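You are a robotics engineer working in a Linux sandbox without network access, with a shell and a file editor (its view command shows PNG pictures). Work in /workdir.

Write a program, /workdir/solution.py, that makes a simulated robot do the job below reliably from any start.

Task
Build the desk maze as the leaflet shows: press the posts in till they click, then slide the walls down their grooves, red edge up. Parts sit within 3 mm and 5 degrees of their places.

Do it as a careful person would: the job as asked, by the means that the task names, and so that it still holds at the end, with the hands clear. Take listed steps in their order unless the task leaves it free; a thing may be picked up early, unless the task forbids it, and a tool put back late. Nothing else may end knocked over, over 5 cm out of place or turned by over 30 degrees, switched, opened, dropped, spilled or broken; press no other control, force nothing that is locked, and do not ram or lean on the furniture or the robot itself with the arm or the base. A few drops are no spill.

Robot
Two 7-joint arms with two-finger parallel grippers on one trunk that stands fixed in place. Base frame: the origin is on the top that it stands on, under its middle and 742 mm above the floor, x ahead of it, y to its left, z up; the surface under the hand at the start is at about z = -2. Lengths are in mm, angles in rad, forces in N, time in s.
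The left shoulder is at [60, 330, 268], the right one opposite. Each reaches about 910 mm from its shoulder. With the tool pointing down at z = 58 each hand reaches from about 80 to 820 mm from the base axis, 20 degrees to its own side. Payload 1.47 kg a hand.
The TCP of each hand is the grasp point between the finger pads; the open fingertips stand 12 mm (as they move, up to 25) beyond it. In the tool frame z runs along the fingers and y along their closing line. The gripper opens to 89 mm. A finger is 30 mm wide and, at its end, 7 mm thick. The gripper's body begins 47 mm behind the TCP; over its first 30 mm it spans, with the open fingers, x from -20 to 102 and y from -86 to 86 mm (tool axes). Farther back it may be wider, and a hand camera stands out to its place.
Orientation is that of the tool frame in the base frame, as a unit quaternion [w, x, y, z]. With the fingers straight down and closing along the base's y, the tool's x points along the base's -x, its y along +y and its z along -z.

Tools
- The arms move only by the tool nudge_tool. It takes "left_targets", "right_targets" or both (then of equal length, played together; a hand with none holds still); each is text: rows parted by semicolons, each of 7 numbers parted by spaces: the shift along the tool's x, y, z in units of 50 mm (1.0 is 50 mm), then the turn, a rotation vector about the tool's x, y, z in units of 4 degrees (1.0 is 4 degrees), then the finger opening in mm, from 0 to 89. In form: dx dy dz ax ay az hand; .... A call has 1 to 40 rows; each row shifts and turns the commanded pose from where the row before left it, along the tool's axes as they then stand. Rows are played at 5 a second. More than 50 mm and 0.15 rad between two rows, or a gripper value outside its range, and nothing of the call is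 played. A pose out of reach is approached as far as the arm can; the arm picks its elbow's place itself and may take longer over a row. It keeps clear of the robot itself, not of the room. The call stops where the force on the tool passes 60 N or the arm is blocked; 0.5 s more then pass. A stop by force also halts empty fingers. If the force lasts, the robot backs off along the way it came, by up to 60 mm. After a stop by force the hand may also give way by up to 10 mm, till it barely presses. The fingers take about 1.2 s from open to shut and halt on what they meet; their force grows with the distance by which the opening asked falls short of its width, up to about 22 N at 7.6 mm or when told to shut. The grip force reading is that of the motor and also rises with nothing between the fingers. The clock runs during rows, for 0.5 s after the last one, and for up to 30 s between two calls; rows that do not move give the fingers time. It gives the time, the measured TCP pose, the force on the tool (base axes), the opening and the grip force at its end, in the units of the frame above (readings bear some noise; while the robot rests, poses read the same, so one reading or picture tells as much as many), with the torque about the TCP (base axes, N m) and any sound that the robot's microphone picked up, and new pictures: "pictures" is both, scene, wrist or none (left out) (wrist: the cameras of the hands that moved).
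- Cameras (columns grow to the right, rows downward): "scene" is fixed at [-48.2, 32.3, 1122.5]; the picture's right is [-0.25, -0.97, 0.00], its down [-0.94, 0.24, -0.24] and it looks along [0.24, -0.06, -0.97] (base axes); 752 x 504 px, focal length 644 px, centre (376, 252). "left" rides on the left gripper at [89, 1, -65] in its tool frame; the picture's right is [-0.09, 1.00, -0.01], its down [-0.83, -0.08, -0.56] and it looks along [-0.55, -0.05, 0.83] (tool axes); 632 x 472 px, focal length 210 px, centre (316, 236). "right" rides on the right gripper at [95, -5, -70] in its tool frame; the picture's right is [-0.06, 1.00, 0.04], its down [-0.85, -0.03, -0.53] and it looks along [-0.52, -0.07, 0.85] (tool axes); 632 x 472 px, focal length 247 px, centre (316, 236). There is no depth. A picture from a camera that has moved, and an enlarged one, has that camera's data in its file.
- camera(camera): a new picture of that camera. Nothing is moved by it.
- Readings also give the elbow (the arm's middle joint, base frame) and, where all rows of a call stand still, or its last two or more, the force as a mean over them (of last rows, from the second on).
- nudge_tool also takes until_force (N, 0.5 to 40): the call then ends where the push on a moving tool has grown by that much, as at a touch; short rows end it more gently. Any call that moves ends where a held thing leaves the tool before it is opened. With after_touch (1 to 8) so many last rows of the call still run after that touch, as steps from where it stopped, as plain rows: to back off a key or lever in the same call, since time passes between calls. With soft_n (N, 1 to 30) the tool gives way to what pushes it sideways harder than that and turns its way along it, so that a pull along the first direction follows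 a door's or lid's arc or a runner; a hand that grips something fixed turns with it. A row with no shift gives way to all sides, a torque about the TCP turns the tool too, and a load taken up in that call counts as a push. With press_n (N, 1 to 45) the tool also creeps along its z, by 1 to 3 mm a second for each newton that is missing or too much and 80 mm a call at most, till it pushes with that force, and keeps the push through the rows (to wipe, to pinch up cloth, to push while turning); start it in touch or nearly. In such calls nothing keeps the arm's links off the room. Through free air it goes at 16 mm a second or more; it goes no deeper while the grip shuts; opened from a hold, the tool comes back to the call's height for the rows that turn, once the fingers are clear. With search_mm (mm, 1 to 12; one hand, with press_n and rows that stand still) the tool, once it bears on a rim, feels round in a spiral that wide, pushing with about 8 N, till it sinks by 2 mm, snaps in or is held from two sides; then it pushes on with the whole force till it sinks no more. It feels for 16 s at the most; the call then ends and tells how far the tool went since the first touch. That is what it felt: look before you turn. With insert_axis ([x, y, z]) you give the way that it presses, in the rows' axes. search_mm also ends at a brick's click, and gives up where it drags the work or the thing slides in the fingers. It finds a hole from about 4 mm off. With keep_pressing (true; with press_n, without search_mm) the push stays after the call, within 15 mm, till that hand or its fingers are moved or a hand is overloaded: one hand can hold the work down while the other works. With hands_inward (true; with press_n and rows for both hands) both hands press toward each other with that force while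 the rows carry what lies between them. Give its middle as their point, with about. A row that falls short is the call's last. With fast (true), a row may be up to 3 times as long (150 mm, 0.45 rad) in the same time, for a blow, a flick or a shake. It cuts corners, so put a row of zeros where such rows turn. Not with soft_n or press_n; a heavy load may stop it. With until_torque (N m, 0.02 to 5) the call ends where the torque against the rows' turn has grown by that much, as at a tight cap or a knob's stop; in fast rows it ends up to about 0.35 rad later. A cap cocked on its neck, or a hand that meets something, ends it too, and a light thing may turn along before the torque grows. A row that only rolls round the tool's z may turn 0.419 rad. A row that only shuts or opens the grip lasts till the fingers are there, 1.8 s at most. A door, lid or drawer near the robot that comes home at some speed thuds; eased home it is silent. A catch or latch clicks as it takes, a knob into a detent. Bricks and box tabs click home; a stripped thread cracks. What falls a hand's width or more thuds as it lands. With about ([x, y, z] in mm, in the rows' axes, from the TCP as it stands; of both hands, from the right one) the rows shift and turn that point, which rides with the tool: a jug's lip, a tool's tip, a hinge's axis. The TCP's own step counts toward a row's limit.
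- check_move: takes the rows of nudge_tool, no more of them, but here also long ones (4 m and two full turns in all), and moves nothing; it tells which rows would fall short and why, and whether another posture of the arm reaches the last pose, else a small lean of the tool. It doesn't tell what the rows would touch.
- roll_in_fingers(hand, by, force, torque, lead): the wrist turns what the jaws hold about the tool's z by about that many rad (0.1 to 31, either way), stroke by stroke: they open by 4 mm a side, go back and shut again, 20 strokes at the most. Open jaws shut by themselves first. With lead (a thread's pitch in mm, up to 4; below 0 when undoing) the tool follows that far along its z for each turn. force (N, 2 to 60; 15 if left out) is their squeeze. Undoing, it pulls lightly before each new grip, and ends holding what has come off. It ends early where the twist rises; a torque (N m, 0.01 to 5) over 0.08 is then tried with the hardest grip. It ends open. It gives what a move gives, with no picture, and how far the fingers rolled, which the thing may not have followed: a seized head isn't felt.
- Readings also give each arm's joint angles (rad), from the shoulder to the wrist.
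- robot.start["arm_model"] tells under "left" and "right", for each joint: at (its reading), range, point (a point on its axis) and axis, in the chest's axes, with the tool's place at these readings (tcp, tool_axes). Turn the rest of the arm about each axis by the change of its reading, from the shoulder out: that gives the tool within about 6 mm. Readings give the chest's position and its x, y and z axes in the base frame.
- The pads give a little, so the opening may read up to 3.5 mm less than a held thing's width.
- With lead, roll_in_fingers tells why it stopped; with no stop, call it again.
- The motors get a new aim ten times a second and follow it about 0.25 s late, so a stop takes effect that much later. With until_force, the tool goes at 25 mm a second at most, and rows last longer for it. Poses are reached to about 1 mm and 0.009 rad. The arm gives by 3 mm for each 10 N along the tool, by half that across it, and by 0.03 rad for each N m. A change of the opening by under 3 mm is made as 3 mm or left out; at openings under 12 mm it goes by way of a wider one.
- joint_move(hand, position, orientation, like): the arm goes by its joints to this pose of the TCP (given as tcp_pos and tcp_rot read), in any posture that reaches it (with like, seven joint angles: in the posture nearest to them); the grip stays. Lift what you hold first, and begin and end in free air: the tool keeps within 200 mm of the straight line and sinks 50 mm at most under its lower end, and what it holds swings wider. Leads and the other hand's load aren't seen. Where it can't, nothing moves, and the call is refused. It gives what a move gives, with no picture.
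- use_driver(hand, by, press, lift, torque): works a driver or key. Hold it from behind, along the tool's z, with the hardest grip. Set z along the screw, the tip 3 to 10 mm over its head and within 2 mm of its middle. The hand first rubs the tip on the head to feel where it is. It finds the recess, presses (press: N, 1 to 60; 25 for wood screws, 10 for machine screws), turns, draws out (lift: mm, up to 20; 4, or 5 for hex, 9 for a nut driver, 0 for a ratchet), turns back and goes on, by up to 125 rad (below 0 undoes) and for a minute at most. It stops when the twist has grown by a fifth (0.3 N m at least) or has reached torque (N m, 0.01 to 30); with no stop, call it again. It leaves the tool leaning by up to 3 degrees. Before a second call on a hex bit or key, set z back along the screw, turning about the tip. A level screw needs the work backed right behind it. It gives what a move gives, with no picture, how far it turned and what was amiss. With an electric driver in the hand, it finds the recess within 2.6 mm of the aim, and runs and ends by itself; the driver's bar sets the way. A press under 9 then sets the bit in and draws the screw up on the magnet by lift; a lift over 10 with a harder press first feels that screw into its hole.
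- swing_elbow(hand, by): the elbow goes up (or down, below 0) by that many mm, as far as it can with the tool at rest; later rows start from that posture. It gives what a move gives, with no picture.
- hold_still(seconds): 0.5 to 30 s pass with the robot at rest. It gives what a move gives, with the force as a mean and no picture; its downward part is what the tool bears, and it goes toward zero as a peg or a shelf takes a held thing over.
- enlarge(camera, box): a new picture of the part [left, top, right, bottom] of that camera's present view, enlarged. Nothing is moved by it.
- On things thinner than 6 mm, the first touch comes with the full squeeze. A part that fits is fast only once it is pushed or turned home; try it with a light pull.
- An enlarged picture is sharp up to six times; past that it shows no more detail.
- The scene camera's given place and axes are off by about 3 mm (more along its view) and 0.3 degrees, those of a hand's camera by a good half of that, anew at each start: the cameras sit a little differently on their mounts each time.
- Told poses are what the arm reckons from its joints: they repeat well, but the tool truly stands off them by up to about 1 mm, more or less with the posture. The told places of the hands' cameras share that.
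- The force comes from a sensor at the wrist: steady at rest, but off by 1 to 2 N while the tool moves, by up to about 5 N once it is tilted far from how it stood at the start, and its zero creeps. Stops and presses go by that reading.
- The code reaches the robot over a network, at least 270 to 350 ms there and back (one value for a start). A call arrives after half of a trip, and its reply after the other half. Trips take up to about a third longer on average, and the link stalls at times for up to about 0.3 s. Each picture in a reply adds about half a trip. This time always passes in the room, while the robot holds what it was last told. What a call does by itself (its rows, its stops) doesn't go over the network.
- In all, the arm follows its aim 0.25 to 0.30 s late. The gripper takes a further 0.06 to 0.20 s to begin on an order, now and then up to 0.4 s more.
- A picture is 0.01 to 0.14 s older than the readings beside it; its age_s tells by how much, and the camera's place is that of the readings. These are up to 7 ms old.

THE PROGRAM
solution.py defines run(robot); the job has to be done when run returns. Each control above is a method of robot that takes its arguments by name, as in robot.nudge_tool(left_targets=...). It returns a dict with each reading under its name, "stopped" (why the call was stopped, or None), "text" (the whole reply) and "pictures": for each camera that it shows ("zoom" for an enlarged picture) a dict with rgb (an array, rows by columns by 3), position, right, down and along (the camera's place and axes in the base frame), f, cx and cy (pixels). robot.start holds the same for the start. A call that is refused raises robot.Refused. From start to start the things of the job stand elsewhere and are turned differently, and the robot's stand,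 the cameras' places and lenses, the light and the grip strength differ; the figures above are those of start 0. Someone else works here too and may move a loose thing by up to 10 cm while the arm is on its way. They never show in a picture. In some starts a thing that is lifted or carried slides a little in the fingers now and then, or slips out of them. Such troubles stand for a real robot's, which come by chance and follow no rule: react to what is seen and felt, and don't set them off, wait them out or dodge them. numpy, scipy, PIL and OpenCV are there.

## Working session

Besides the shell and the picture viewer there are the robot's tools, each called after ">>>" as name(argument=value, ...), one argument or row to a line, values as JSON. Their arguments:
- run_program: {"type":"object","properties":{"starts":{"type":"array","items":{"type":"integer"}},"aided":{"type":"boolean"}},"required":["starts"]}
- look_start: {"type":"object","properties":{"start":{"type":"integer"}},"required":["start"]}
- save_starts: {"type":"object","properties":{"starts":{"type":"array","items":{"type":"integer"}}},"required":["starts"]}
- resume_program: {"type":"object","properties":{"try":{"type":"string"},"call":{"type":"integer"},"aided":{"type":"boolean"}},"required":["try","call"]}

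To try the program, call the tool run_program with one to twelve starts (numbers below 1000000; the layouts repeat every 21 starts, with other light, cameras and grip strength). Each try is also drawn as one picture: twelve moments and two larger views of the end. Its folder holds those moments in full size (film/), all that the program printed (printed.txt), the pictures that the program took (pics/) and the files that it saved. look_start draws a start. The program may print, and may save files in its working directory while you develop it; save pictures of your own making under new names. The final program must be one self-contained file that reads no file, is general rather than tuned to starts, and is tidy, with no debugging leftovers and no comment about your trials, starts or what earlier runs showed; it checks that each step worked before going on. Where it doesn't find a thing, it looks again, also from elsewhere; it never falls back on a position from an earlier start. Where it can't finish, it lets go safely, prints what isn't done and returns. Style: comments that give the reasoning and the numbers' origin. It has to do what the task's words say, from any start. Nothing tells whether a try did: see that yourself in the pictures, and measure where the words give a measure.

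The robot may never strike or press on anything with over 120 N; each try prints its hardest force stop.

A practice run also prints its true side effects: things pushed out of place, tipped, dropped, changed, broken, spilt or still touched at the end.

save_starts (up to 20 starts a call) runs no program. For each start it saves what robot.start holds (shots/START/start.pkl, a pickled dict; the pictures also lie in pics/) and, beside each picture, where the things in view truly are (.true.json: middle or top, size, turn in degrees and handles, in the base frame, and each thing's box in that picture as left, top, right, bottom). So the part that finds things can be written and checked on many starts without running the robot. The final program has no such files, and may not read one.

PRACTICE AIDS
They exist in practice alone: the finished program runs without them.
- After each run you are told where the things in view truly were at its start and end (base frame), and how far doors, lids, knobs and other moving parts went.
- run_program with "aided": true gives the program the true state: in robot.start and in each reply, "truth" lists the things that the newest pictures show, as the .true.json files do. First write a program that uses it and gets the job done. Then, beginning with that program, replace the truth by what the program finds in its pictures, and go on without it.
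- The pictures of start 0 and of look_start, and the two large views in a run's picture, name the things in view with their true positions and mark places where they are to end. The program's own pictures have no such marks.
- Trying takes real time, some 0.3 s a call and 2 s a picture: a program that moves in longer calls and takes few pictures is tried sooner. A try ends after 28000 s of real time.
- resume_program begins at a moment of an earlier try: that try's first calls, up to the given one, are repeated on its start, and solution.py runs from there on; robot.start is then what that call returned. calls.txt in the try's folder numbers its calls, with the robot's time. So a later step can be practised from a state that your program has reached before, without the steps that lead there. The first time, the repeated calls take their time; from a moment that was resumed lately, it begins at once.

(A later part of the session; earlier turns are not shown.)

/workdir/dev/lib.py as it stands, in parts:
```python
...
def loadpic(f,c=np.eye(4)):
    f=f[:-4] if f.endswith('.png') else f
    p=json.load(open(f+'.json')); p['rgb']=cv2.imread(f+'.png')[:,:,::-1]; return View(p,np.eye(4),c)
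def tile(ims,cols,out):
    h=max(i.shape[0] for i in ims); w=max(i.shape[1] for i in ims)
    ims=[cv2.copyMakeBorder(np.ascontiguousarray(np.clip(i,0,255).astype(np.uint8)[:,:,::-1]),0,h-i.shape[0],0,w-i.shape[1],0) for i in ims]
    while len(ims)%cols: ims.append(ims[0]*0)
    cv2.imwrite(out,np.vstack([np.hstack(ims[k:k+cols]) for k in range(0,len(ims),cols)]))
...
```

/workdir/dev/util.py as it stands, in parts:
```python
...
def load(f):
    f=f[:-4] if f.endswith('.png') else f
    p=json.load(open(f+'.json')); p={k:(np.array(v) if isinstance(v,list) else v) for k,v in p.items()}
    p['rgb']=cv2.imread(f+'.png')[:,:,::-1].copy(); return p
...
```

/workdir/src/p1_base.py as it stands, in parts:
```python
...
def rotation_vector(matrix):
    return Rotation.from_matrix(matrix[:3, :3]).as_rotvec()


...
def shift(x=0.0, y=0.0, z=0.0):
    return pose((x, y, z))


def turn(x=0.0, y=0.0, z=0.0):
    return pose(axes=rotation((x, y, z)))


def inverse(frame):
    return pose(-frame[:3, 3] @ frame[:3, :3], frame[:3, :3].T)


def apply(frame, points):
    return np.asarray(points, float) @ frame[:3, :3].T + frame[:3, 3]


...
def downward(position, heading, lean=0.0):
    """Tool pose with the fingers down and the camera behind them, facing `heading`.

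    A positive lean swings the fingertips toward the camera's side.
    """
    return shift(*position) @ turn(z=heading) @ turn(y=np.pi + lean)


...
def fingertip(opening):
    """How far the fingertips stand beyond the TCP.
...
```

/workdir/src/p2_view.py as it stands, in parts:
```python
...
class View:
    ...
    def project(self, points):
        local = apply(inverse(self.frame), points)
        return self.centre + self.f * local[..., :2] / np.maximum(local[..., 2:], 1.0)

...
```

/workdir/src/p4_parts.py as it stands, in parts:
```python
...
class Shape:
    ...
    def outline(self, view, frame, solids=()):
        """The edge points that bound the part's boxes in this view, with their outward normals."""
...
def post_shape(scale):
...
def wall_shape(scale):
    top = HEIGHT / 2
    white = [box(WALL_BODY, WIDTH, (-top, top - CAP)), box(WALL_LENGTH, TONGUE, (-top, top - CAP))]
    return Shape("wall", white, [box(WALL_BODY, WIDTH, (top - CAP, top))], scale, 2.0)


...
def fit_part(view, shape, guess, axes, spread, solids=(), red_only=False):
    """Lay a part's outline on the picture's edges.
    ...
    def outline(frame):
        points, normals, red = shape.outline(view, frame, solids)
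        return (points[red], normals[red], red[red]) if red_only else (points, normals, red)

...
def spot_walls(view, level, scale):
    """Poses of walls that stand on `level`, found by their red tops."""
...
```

```bash
cd /workdir && cat dev/t2.py dev/m2.py dev/e4.py; cat runs/008_start9/printed.txt | cut -c1-260 | head -70; python -c "
import pickle;d=pickle.load(open('shots/0/start.pkl','rb'));print(d['arm_model']['left'])
L=pickle.load(open('data/s21.pkl','rb'));print(L['truth'])" | cut -c1-3000
```

```text
from lib import *
import collections
# statistics of the bar detector and wall detector against the truth
rows=[];ims=[]
for s in range(21,42):
    L,V,b,c,r=calib(s); T=L['truth']
    W=np.array([t['centre'] for t in T if t['name']=='short wall']); P=np.array([t['centre'] for t in T if t['name']=='grooved post'])
    hitw=np.zeros(len(W),int); fw=[]; bestp=np.zeros(len(P)); C=[]
    for k in('left_v2','left_v1','right_v2','right_v1','right_p1','left_c180'):
        v=V[k]
        for f in spot_walls(v,b.table,b.scale):
            d=np.linalg.norm(W[:,:2]-f[:2,3],axis=1)
            if d.min()<8: hitw[d<8]+=1
            else: fw.append((k,f[:2,3].round()))
        t=time.time()
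        cen=v.eye+unit(v.frame[:3,2]*[1,1,0])*150; cen[2]=b.table+7
        for f,sc in spot_bars(v,cen,400,38*b.scale,12*b.scale):
            if not v.shows(apply(f,corners(box(60,30,0)))).all(): continue
            d=np.linalg.norm(P[:,:2]-f[:2,3],axis=1)
            if d.min()<12: bestp[d<12]=max(bestp[d.argmin()],sc)
            im,_=v.flattened(f,(36,21),1.0)
            col=im[17:26,20:53].reshape(-1,3).mean(0)
            rows.append((s,k,f[:2,3],sc,d.min()<12,col,im,apply(inverse(b.frame),f[:3,3])))
    print(s,hitw,fw,bestp,round(time.time()-t,2))
pickle.dump(rows,open('/tmp/rows.pkl','wb'))
import pickle,sys,numpy as np,cv2
out,cols,sc=sys.argv[1],int(sys.argv[2]),float(sys.argv[3]); keys=sys.argv[4].split(','); ims=[]
for s in eval(sys.argv[5]):
    L=pickle.load(open(f'/workdir/data/s{s}.pkl','rb'))
    for k in keys:
        im=cv2.resize(L[k]['rgb'][::-1,::-1,::-1].copy(),None,fx=sc,fy=sc,interpolation=cv2.INTER_AREA); cv2.putText(im,f'{s} {k}',(4,14),0,0.45,(0,255,255),1); ims.append(im)
while len(ims)%cols: ims.append(ims[0]*0)
cv2.imwrite(out,np.vstack([np.hstack(ims[k:k+cols]) for k in range(0,len(ims),cols)]))
import json
def run(robot):
    b=B(robot); D=np.radians; T={}; log={}
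    def pic(h,name,box=None):
        r=robot.camera(camera=h) if box is None else robot.enlarge(camera=h,box=box)
        for t in r.get('truth',[]): T[(t['name'],*t['centre'])]={k:v for k,v in t.items() if k!='box'}
        p=dict(r['pictures'][h if box is None else 'zoom']); 
        if h!='scene': p['tcp']=b.pose(h)
        log[h+'_'+name]=p
    for h,sg in(('left',1),('right',-1)):
        jm(b,h,[300,sg*430,300],down(-sg*np.pi/2)); pic(h,'v2')
    for h,sg in(('left',1),('right',-1)):
        b.go(h,[300,sg*200,300],down(-sg*np.pi/2),quiet=True); pic(h,'v1')
        jm(b,h,[340,0,170],down(np.pi)); pic(h,'c180')
        b.go(h,[330,0,55],down(np.pi),g=30,quiet=True); b.go(h,[330,0,20],down(np.pi),step=2,until_force=3,quiet=True); log[h+'_touch']=(b.pose(h)[0],b.last[h+'_ft_force'])
        b.go(h,[340,0,170],down(np.pi),g=89,quiet=True)
        jm(b,h,[380,0,170],down(0)); pic(h,'c0')
        b.go(h,[380,0,280],down(0),quiet=True); pic(h,'p1')
        if h=='right':
            b.go(h,[420,0,280],down(0,-0.6),quiet=True); pic(h,'leaf'); pic(h,'leafz',[158,40,474,276])
        else: jm(b,h,[300,sg*430,300],down(-sg*np.pi/2))
    log['truth']=list(T.values())
    pickle.dump(log,open('log.pkl','wb'))
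jm right [ 0.67 -0.22  0.    2.52 -0.    0.85  0.67] [0.714, -0.225, -0.044, 2.52, -0.012, 0.846, 0.679] None 4.7
jm left [-0.13 -0.57  0.    2.63  1.01  1.42  1.1 ] [-0.11, -0.572, -0.016, 2.625, 0.998, 1.408, 1.101] None 9.9
jm right [ 0.67 -0.22  0.    2.52 -0.    0.85  2.24] [0.585, -0.229, 0.084, 2.524, 0.028, 0.841, 2.22] None 13.8
fingers right 36 36.4 0.1 [0.3, 0.2, 0.1] None 16.5
jm left [ 0.2  -0.17  0.    2.42 -0.    0.89 -0.07] [0.166, -0.171, 0.03, 2.421, 0.007, 0.888, -0.072] None 20.0
jm right [ 0.93  0.23  0.    2.11 -0.    0.81  2.5 ] [0.908, 0.225, 0.021, 2.11, -0.007, 0.805, 2.503] None 22.5
go right [356.  66.  79.] err [ 0.7 -0.5  0.7] [ 0.0014 -0.0014  0.    ] F [0.2, 0.1, -0.1] w 36.4 q [0.908, 0.291, 0.021, 2.133, -0.01, 0.714, 2.506] None t 24.4
jm right [ 0.93  0.23  0.    2.11 -0.    0.81 -0.64] [0.901, 0.227, 0.03, 2.107, -0.009, 0.806, -0.635] None 30.1
go right [356.  66.  79.] err [ 0.2  0.5 -0.1] [ 0.0028  0.     -0.0028] F [0.5, -0.2, 0.3] w 36.4 q [0.897, 0.295, 0.033, 2.131, -0.014, 0.716, -0.63] None t 31.2
socket [354.30147286  64.07994897   8.91212937]
go left [446.5 253.1  54. ] err [ 0.05 -0.04  0.3 ] [0.001  0.0079 0.0012] F [-0.4, -0.1, 0.2] w 35.6 q [0.162, 0.086, 0.033, 2.517, -0.003, 0.546, -0.061] None t 33.7
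   >> stopped in row 14 (left hand): the force on the tool changed by as much as was asked; the commanded pose now lies on the row's line, as far along as the tool got
go left [446.5 253.1  14. ] err [ 0.15 -0.34  4.2 ] [0.0005 0.004  0.0012] F [0.0, -0.5, 0.5] w 35.6 q [0.164, 0.194, 0.031, 2.524, -0.014, 0.428, -0.052] stopped in row 14 (left hand): the force on the tool changed by as much as was asked; the commanded pose 
touch z 18.2
jm left [ 0.2   0.    0.    2.51 -0.    0.63 -0.07] [0.159, 0.002, 0.037, 2.51, 0.0, 0.628, -0.063] None 38.8
go left [446.5 253.1  28.2] err [-0.55 -0.04 -0.2 ] [0.     0.     0.0012] F [0.1, -0.1, 0.1] w 35.6 q [0.159, 0.159, 0.035, 2.531, -0.012, 0.452, -0.054] None t 40.3
go left [446.5 253.1  20.2] err [-0.35 -0.24  0.3 ] [-0.0003 -0.002   0.0012] F [-0.1, -0.1, -0.1] w 35.6 q [0.159, 0.183, 0.035, 2.531, -0.016, 0.428, -0.052] None t 41.6
fingers left 0 12.4 27.7 [0.2, -0.1, 1.5] None 44.1
   TRUE {'name': 'short wall', 'centre': [402.0, 273.0, 13.0], 'size': [94.0, 13.0, 38.0], 'yaw': 101.0, 'tilt': 0, 'foot_top_z': [-6.0, 32.0]}
   TRUE {'name': 'grooved post', 'centre': [458.0, 250.0, 0.0], 'size': [13.0, 13.0, 47.0], 'yaw': 81.0, 'tilt': 90, 'foot_top_z': [-6.0, 6.0]}
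go left [446.5 253.1 164. ] err [-0.25  0.56  0.2 ] [0.     0.     0.0012] F [-0.2, 0.2, -0.2] w 12.4 q [0.154, -0.169, 0.04, 2.419, 0.009, 0.892, -0.072] None t 46.0
[[-4.32978028e-17 -1.00000000e+00 -4.32978028e-17]
 [-7.07106781e-01  6.12323400e-17 -7.07106781e-01]
 [ 7.07106781e-01  0.00000000e+00 -7.07106781e-01]] [[-4.32978028e-17 -1.00000000e+00  4.32978028e-17]
 [-7.07106781e-01  6.12323400e-17  7.07106781e-01]
 [-7.07106781e-01  0.00000000e+00 -7.07106781e-01]]
jm right [ 0.55 -0.44  0.    2.73  1.12  0.73  1.29] [0.569, -0.447, -0.012, 2.733, 1.117, 0.721, 1.297] None 50.3
jm left [ 0.61 -0.25  0.    2.73  1.38  0.63 -2.12] [0.607, -0.246, 0.005, 2.726, 1.374, 0.632, -2.114] None 53.7
go right [330.  -28.3 178.3] err [-0.1   0.08  0.42] [-0.0018 -0.0032  0.0002] F [0.0, 0.2, 0.2] w 36.4 q [0.621, -0.344, 0.016, 2.707, 1.239, 0.648, 1.213] None t 54.8
   TRUE {'name': 'grooved post', 'centre': [330.0, 16.0, 134.0], 'size': [13.0, 13.0, 47.0], 'yaw': 90.0, 'tilt': 45, 'foot_top_z': [113.0, 155.0]}
every row is in reach
go right [330.   -6.4 156.4] err [-0.3   0.06  0.14] [-0.0018 -0.0032  0.0002] F [0.2, 0.4, 0.0] w 36.4 q [0.665, -0.23, 0.045, 2.667, 1.377, 0.585, 1.115] None t 57.6
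fingers right 0 12.8 27.5 [1.1, 0.3, -0.1] None 60.8
fingers left 36 35.6 0.0 [0.6, 0.0, 0.2] None 62.8
go left [330.   81.3 181.8] err [-0.8   0.38 -0.32] [0.0018 0.0032 0.0002] F [0.1, 0.0, 0.0] w 35.6 q [0.501, -0.461, -0.056, 2.786, 1.096, 0.768, -1.932] None t 64.4
jm left [-0.   -0.65  0.    2.55 -0.    1.24  1.57] [-0.023, -0.651, 0.017, 2.548, 0.014, 1.243, 1.553] None 70.5
jm right [ 0.93  0.18  0.    2.09 -0.    0.87  2.5 ] [0.93, 0.182, -0.002, 2.087, 0.003, 0.874, 2.494] None 73.2
go right [354.3  64.1  70.9] err [0.1  0.42 0.29] [0.0014 0.0042 0.0028] F [-0.2, 0.4, 0.2] w 12.8 q [0.927, 0.304, 0.002, 2.143, 0.005, 0.696, 2.492] None t 74.5
   TRUE {'name': 'grooved post', 'centre': [354.0, 64.0, 39.0], 'size': [13.0, 13.0, 47.0], 'yaw': 90.0, 'tilt': 1, 'foot_top_z': [16.0, 63.0]}
   >> stopped in row 6 (right hand): the force on the tool changed by as much as was asked; the commanded pose now lies on the row's line, as far along as the tool got
go right [354.3  64.1  43.9] err [2.000e-01 2.000e-02 2.019e+01] [0.     0.0057 0.0028] F [0.2, 0.0, 0.3] w 12.8 q [0.927, 0.319, 0.002, 2.147, 0.005, 0.679, 2.491] stopped in row 6 (right hand): the force on the tool changed by as much as was asked; the comma
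   TRUE {'name': 'grooved post', 'centre': [354.0, 63.0, 32.0], 'size': [13.0, 13.0, 47.0], 'yaw': 90.0, 'tilt': 1, 'foot_top_z': [8.0, 55.0]}
   >> the right tool went since the first touch: [-0.6, -0.4, -6.6]
   >> heard: snap
   >> stopped in row 11 (right hand): it sank and bears again, or is held from two sides; the commanded pose is now the measured one
go right [354.5  64.1  64.1] err [-0.5  0.1 -6.7] [ 0.     -0.0028  0.0141] F [-1.0, -0.3, 1.4] w 12.8 q [0.927, 0.332, 0.002, 2.152, 0.0, 0.66, 2.484] stopped in row 11 (right hand): it sank and bears again, or is held from two sides; the commanded pose is no
   TRUE {'name': 'grooved post', 'centre': [354.0, 63.0, 26.0], 'size': [13.0, 13.0, 47.0], 'yaw': 91.0, 'tilt': 0, 'foot_top_z': [2.0, 49.0]}
dict_keys(['stopped', 'text', 't', 'left_tcp_pos', 'left_tcp_rot', 'left_ft_force', 'left_mean force', 'left_torque', 'left_grip_width', 'left_grip_force', 'left_joint angles', 'left_elbow', 'right_tcp_pos', 'right_tcp_rot', 'right_ft_force', 'right_mean force
fingers right 36 36.0 0.0 [0.0, 0.2, 0.0] None 85.3
go right [354.3  64.1  98.9] err [-0.1  -0.38  0.19] [ 0.0014 -0.0014  0.    ] F [-0.1, 0.0, -0.1] w 36.0 q [0.929, 0.244, 0.0, 2.133, 0.002, 0.763, 2.499] None t 86.6
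   TRUE {'name': 'grooved post', 'centre': [354.0, 63.0, 26.0], 'size': [13.0, 13.0, 47.0], 'yaw': 91.0, 'tilt': 0, 'foot_top_z': [2.0, 49.0]}
fingers right 0 0.0 22.0 [0.0, 0.1, -0.1] None 88.8
   >> stopped in row 16 (right hand): the force on the tool changed by as much as was asked; the commanded pose now lies on the row's line, as far along as the tool got
go right [354.3  64.1  48.9] err [ 0.2   0.52 25.09] [ 0.0014 -0.0014  0.    ] F [-1.0, -1.1, 3.1] w 0.0 q [0.929, 0.297, 0.0, 2.145, 0.002, 0.698, 2.499] stopped in row 16 (right hand): the force on the tool changed by as much as was asked; the commanded pose
   TRUE {'name': 'grooved post', 'centre': [354.0, 63.0, 26.0], 'size': [13.0, 13.0, 47.0], 'yaw': 91.0, 'tilt': 0, 'foot_top_z': [2.0, 49.0]}
go right [354.3  64.1  98.9] err [-0.6  -0.98 -0.51] [ 0.0014 -0.0014  0.    ] F [0.0, 0.0, -0.1] w 0.0 q [0.929, 0.246, 0.002, 2.135, 0.0, 0.759, 2.499] None t 94.2
   TRUE {'name': 'grooved post', 'centre': [354.0, 63.0, 26.0], 'size': [13.0, 13.0, 47.0], 'yaw': 91.0, 'tilt': 0, 'foot_top_z': [2.0, 49.0]}
{'at': [-0.85451, -0.5414, 0.78906, 2.29197, 0.39183, 1.27374, 2.8777], 'range': [[-3.05433, 3.05433], [-2.02458, 2.05949], [-3.05433, 3.05433], [-0.05236, 3.15905], [-3.05433, 3.05433], [-1.65806, 3.10669], [-3.05433, 3.05433]], 'point': [[60.0, 330.0, 0.0], [60.0, 330.0, 0.0], [-39.1, 216.1, 251.1], [9.8, 215.6, 270.2], [354.0, 277.6, 238.2], [354.0, 277.6, 238.2], [427.3, 297.4, 141.2]], 'axis': [[0.0, 0.0, -1.0], [-0.7543, 0.6565, 0.0], [0.3383, 0.3887, -0.857], [-0.132, 0.9213, 0.3657], [-0.9231, -0.2487, 0.2932], [-0.2599, 0.9656, 0.0006], [0.0006, -0.0005, 1.0]], 'slides': [False, False, False, False, False, False, False], 'tcp': [427.2, 297.4, -8.6], 'tool_axes': [[-1.0, 0.0009, 0.0006], [0.0009, 1.0, 0.0005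], [-0.0006, 0.0005, -1.0]]}
[{'name': 'short wall', 'centre': [401.0, 175.0, 16.0], 'size': [90.0, 12.0, 36.0], 'yaw': -1.0, 'tilt': 0, 'foot_top_z': [-2.0, 34.0]}, {'name': 'short wall', 'centre': [120.0, -32.0, 16.0], 'size': [90.0, 12.0, 36.0], 'yaw': 46.0, 'tilt': 0, 'foot_top_z': [-2.0, 34.0]}, {'name': 'short wall', 'centre': [533.0, 434.0, 16.0], 'size': [90.0, 12.0, 36.0], 'yaw': 20.0, 'tilt': 0, 'foot_top_z': [-2.0, 34.0]}, {'name': 'short wall', 'centre': [211.0, -300.0, 16.0], 'size': [90.0, 12.0, 36.0], 'yaw': -18.0, 'tilt': 0, 'foot_top_z': [-2.0, 34.0]}, {'name': 'short wall', 'centre': [422.0, 217.0, 16.0], 'size': [90.0, 12.0, 36.0], 'yaw': 5.0, 'tilt': 0, 'foot_top_z': [-2.0, 34.0]}, {'name': 'short wall', 'centre': [74.0, -150.0, 16.0], 'size': [90.0, 12.0, 36.0], 'yaw': -98.0, 'tilt': 0, 'foot_top_z': [-2.0, 34.0]}, {'name': 'short wall', 'centre': [550.0, 283.0, 16.0], 'size': [90.0, 12.0, 36.0], 'yaw': -73.0, 'tilt': 0, 'foot_top_z': [-2.0, 34.0]}, {'name': 'short wall', 'centre': [429.0, -271.0, 16.0], 'size': [90.0, 12.0, 36.0], 'yaw': -122.0, 'tilt': 0, 'foot_top_z': [-2.0, 34.0]}, {'name': 'short wall', 'centre': [409.0, 438.0, 16.0], 'size': [90.0, 12.0, 36.0], 'yaw': 78.0, 'tilt': 0, 'foot_top_z': [-2.0, 34.0]}, {'name': 'short wall', 'centre': [374.0, -456.0, 16.0], 'size': [90.0, 12.0, 36.0], 'yaw': 165.0, 'tilt': 0, 'foot_top_z': [-2.0, 34.0]}, {'name': 'short wall', 'centre': [402.0, 297.0, 16.0], 'size': [90.0, 12.0, 36.0], 'yaw': 14.0, 'tilt': 0, 'foot_top_z': [-2.0, 34.0]}, {'name': 'short wall', 'centre': [467.0, -287.0, 16.0], 'size': [90.0, 12.0, 36.0], 'yaw': 76.0, 'tilt': 0, 'foot_top_z': [-2.0, 34.0]}, {'name': 'grooved post', 'centre': [178.0, 147.0, 4.0], 'size': [12.0, 12.0, 44.0], 'yaw': 173.0, 'tilt': 90, 'foot_top_z': [-2.0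, 10.0]}, {'name': 'grooved post', 'centre': [277.0, 262.0, 4.0], 'size': [12.0, 12.0, 44.0], 'yaw': 139.0, 'tilt': 90, 'foot_top_z': [-2.0, 10.0]}, {'name': 'grooved post', 'centre': [193.0, 271.0, 4.0], 'size': [12.0, 12.0, 44.0], 'yaw': 45.0, 'tilt': 90, 'foot_top_z': [-2.0, 10.0]}, {'name': 'grooved post', 'centre': [171.0, 324.0, 4.0], 'size': [12.0, 12.0, 44.0], 'yaw': -22.0, 'tilt': 90, 'foot_top_z': [-2.0, 10.0]}]
```

View /workdir/start0/pics/000_scene.png

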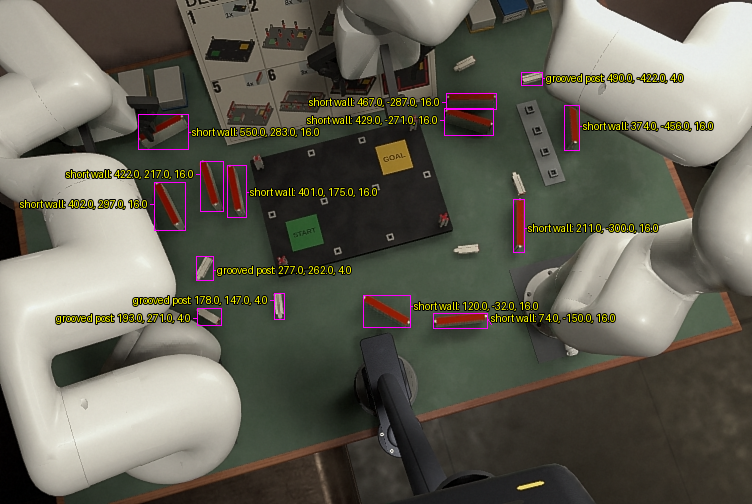

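```bash
cd /workdir && python dev/m2.py view/a.png 2 1.0 right_leaf,right_leafz "[21,30]"; python dev/m2.py view/b.png 4 0.62 left_v2,left_v1,right_v1,right_v2 "[21,25,34]"
```

```text
(no output)
```

View /workdir/view/a.png

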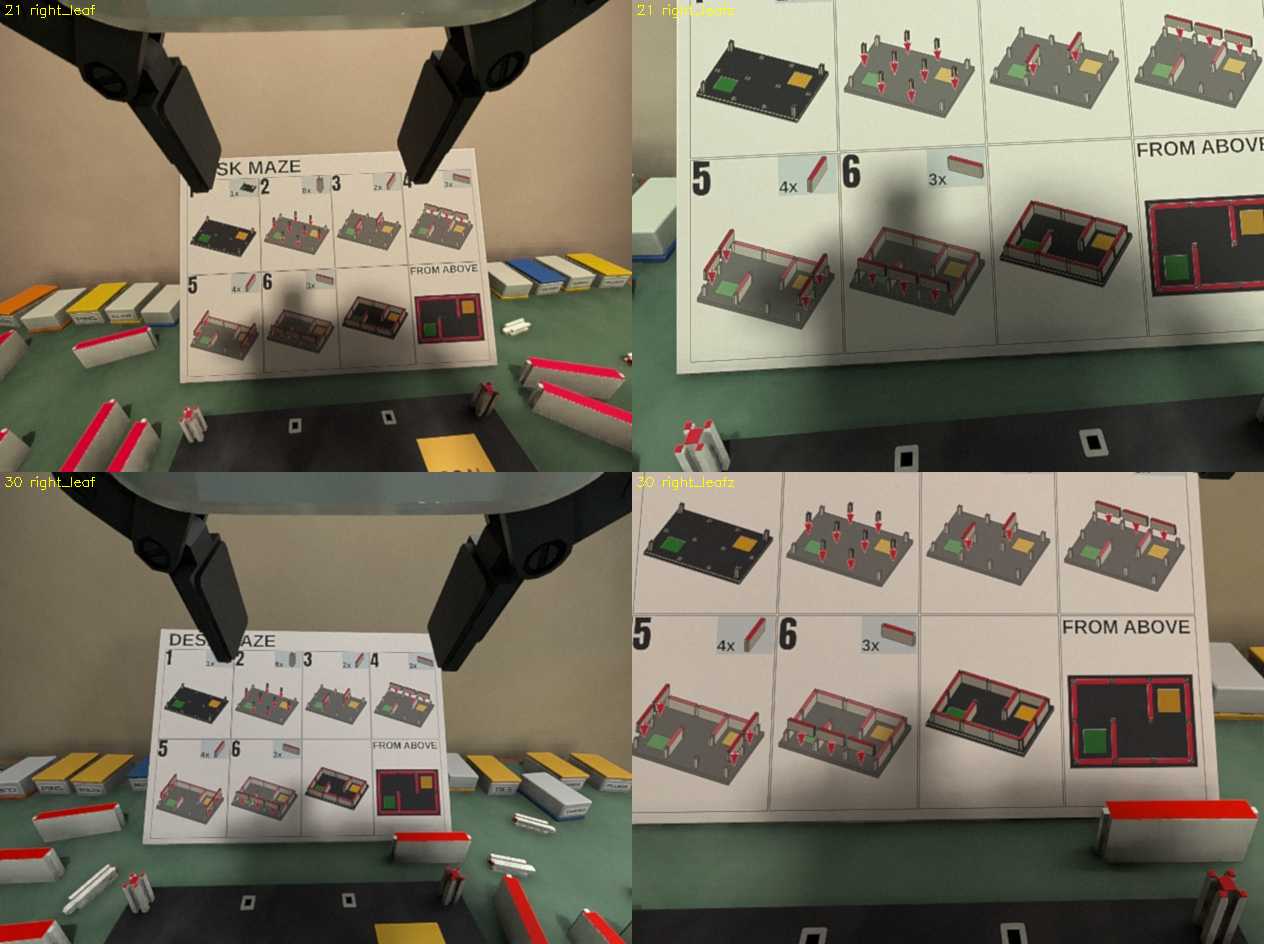

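View /workdir/view/b.png

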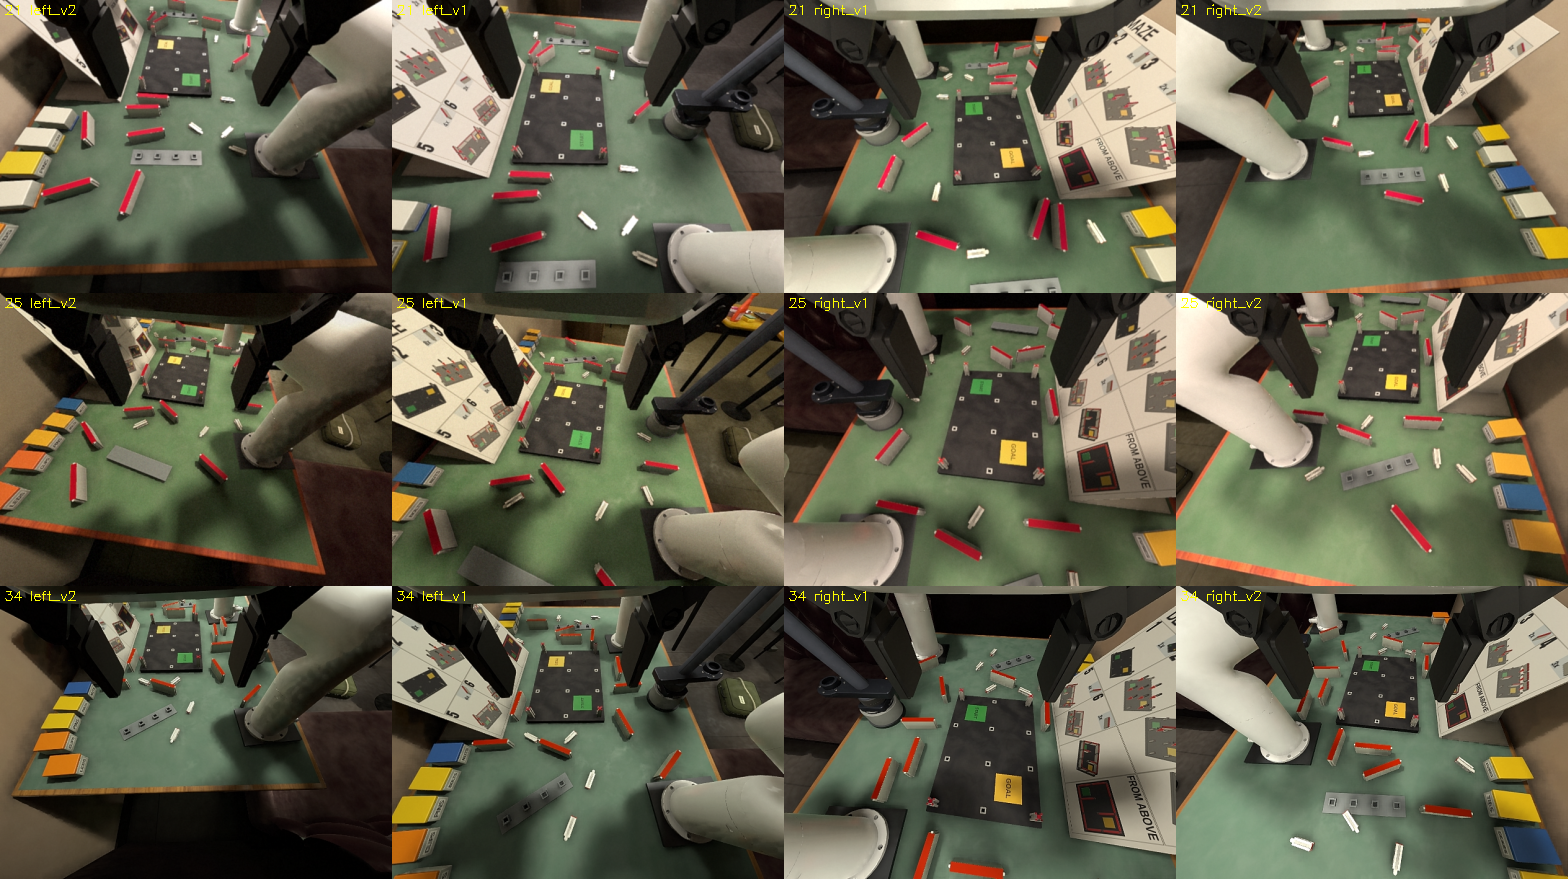

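```bash
cd /workdir && ls runs/008_start9/pics runs/005_start9/pics | tr '\n' ' '; cat runs/008_start9/pics/052*.json | head -c 900; echo; cut -c1-120 runs/008_start9/calls.txt | sed -n 28,60p; python -c "import cv2;print(cv2.__version__, hasattr(cv2,'SIFT_create'))"
```

```text
runs/005_start9/pics: 000_left.json 000_left.png 000_right.json 000_right.png 000_scene.json 000_scene.png 006_right.json 006_right.png 022_left.json 022_left.png 023_zoom.json 023_zoom.png 026_left.json 026_left.png 027_zoom.json 027_zoom.png 030_left.json 030_left.png 031_zoom.json 031_zoom.png 033_right.json 033_right.png 035_zoom.json 035_zoom.png 037_right.json 037_right.png 038_zoom.json 038_zoom.png 041_right.json 041_right.png 042_scene.json 042_scene.png  runs/008_start9/pics: 000_left.json 000_left.png 000_right.json 000_right.png 000_scene.json 000_scene.png 004_left.json 004_left.png 005_zoom.json 005_zoom.png 007_zoom.json 007_zoom.png 010_zoom.json 010_zoom.png 011_left.json 011_left.png 016_right.json 016_right.png 017_zoom.json 017_zoom.png 021_right.json 021_right.png 022_zoom.json 022_zoom.png 032_left.json 032_left.png 033_zoom.json 033_zoom.png 037_right.json 037_right.png 037_scene.json 037_scene.png 040_scene.json 040_scene.png 041_zoom.json 041_zoom.png 046_right.json 046_right.png 047_zoom.json 047_zoom.png 051_right.json 051_right.png 052_zoom.json 052_zoom.png 053_right.json 053_right.png 055_zoom.json 055_zoom.png 056_right.json 056_right.png 058_zoom.json 058_zoom.png 060_right.json 060_right.png 063_right.json 063_right.png 064_right.json 064_right.png 066_zoom.json 066_zoom.png {"position": [352.4, -21.9, 139.1], "right": [-0.9967, 0.0327, 0.0744], "down": [0.0626, 0.8927, 0.4463], "along": [-0.0517, 0.4495, -0.8918], "f": 1152.6, "cx": 376.2, "cy": -14.8, "age_s":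 0.119}
28 50.3 s joint_move
29 53.7 s joint_move
30 54.8 s nudge_tool
31 55.5 s check_move
32 57.6 s nudge_tool
33 58.0 s camera
34 58.5 s enlarge
35 60.8 s nudge_tool
36 62.8 s nudge_tool
37 64.4 s nudge_tool
38 64.8 s camera
39 65.3 s enlarge
40 70.5 s joint_move
41 73.2 s joint_move
42 74.5 s nudge_tool
43 75.0 s enlarge
44 77.4 s nudge_tool
45 77.9 s enlarge
46 82.6 s nudge_tool
47 83.1 s enlarge
48 85.3 s nudge_tool
49 86.6 s nudge_tool
50 88.8 s nudge_tool
51 92.9 s nudge_tool
52 94.2 s nudge_tool
53 94.7 s enlarge
4.12.0 True
```

```bash
cd /workdir/dev && cat >> lib.py <<'EOF'
def draw(v,shape,frame,solids=(),im=None,col=None):
    im=np.ascontiguousarray(v.rgb.copy()) if im is None else im
    p,n,r=shape.outline(v,frame,solids)
    for q,rr in zip(v.project(apply(frame,p)),r):
        cv2.circle(im,(int(round(q[0]*8)),int(round(q[1]*8))),10,col or ((0,255,255) if rr else (0,0,255)),-1,cv2.LINE_AA,3)
    return im
EOF
cat > t3.py <<'EOF'
from lib import *
sc=1.065; P=post_shape(sc); W=wall_shape(sc); ims=[]
def screens(T,w): return [(T,box(31,(s*(w/2-0.2),s*(w/2+13)),(-50,fingertip(w)))) for s in(1,-1)]
def go(v,shape,g,axes,spread,ref=np.eye(4)):
    t=time.time(); f,q=fit_part(v,shape,g,axes,spread); d=inverse(g)@f
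    print(np.round((inverse(ref)@f)[:3,3],2),np.round(rotation_vector(d)/DEG,2),round(q,2),round(time.time()-t,2)); ims.append(draw(v,shape,f)); return f
R='../runs/008_start9/pics/'
for n,z in(('052',71.2),('055',64.1),('058',57.4)):
    v=loadpic(R+n+'_zoom'); T=downward([354.4,64.3,z],np.pi/2); v.screens=screens(T,12.8)
    go(v,P,T@shift(0,0,9+18*sc)@turn(y=np.pi),T[:3,:3],[4,2,4,.5*DEG,8*DEG,.5*DEG],T)
v=loadpic(R+'033_zoom'); T=downward([446.3,253.6,164.2],165*DEG); v.screens=screens(T,12.8)
go(v,P,T@shift(16,0,20)@turn(y=np.pi/2),T[:3,:3],[4,2,4,.5*DEG,8*DEG,.5*DEG],T)
R='../runs/005_start9/pics/'
for n in('023','027','031'):
  for a in(165,-15):
    v=loadpic(R+n+'_zoom'); g=shift(462,249,-6.2+6*sc)@turn(z=a*DEG)@turn(y=np.pi/2)
    go(v,P,g,np.eye(3),[6,6,.3,.3*DEG,.3*DEG,12*DEG])
    if a==165: ims.pop()
for n in('035','038'):
    v=loadpic(R+n+'_zoom')
    for g in spot_walls(v,-6.2,sc)[:1]: go(v,W,g,np.eye(3),[4,4,.3,.3*DEG,.3*DEG,5*DEG])
tile([cv2.resize(i,None,fx=.8,fy=.8,interpolation=cv2.INTER_AREA) for i in ims],3,'../view/a.png')
EOF
python t3.py
```

```text
[ 0.29 -3.03 31.13] [ 0.62  0.03 -0.03] 0.93 0.15
[-0.07 -2.89 30.97] [ 0.6  -0.09 -0.02] 0.93 0.14
[-0.82 -2.96 30.74] [-0.01 -0.9   0.21] 0.82 0.14
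[16.61 -2.3  20.76] [0.1  0.33 0.08] 0.86 0.13
[464.01 247.94   0.31] [-0.16 -0.01  0.1 ] 0.35 0.1
[464.24 248.03   0.04] [-0.23  0.07 -0.13] 0.85 0.08
[464.4  248.23   0.4 ] [-0.18  0.   -0.01] 0.51 0.08
[464.44 248.22   0.24] [-0.26 -0.01 -0.02] 0.86 0.08
[460.67 246.94   0.28] [-0.11  0.01 -0.16] 0.37 0.09
[460.74 246.88   0.06] [-0.14  0.17  0.19] 0.91 0.08
[ 445.43 -182.19   12.7 ] [0.19 0.13 0.15] 0.51 0.05
```

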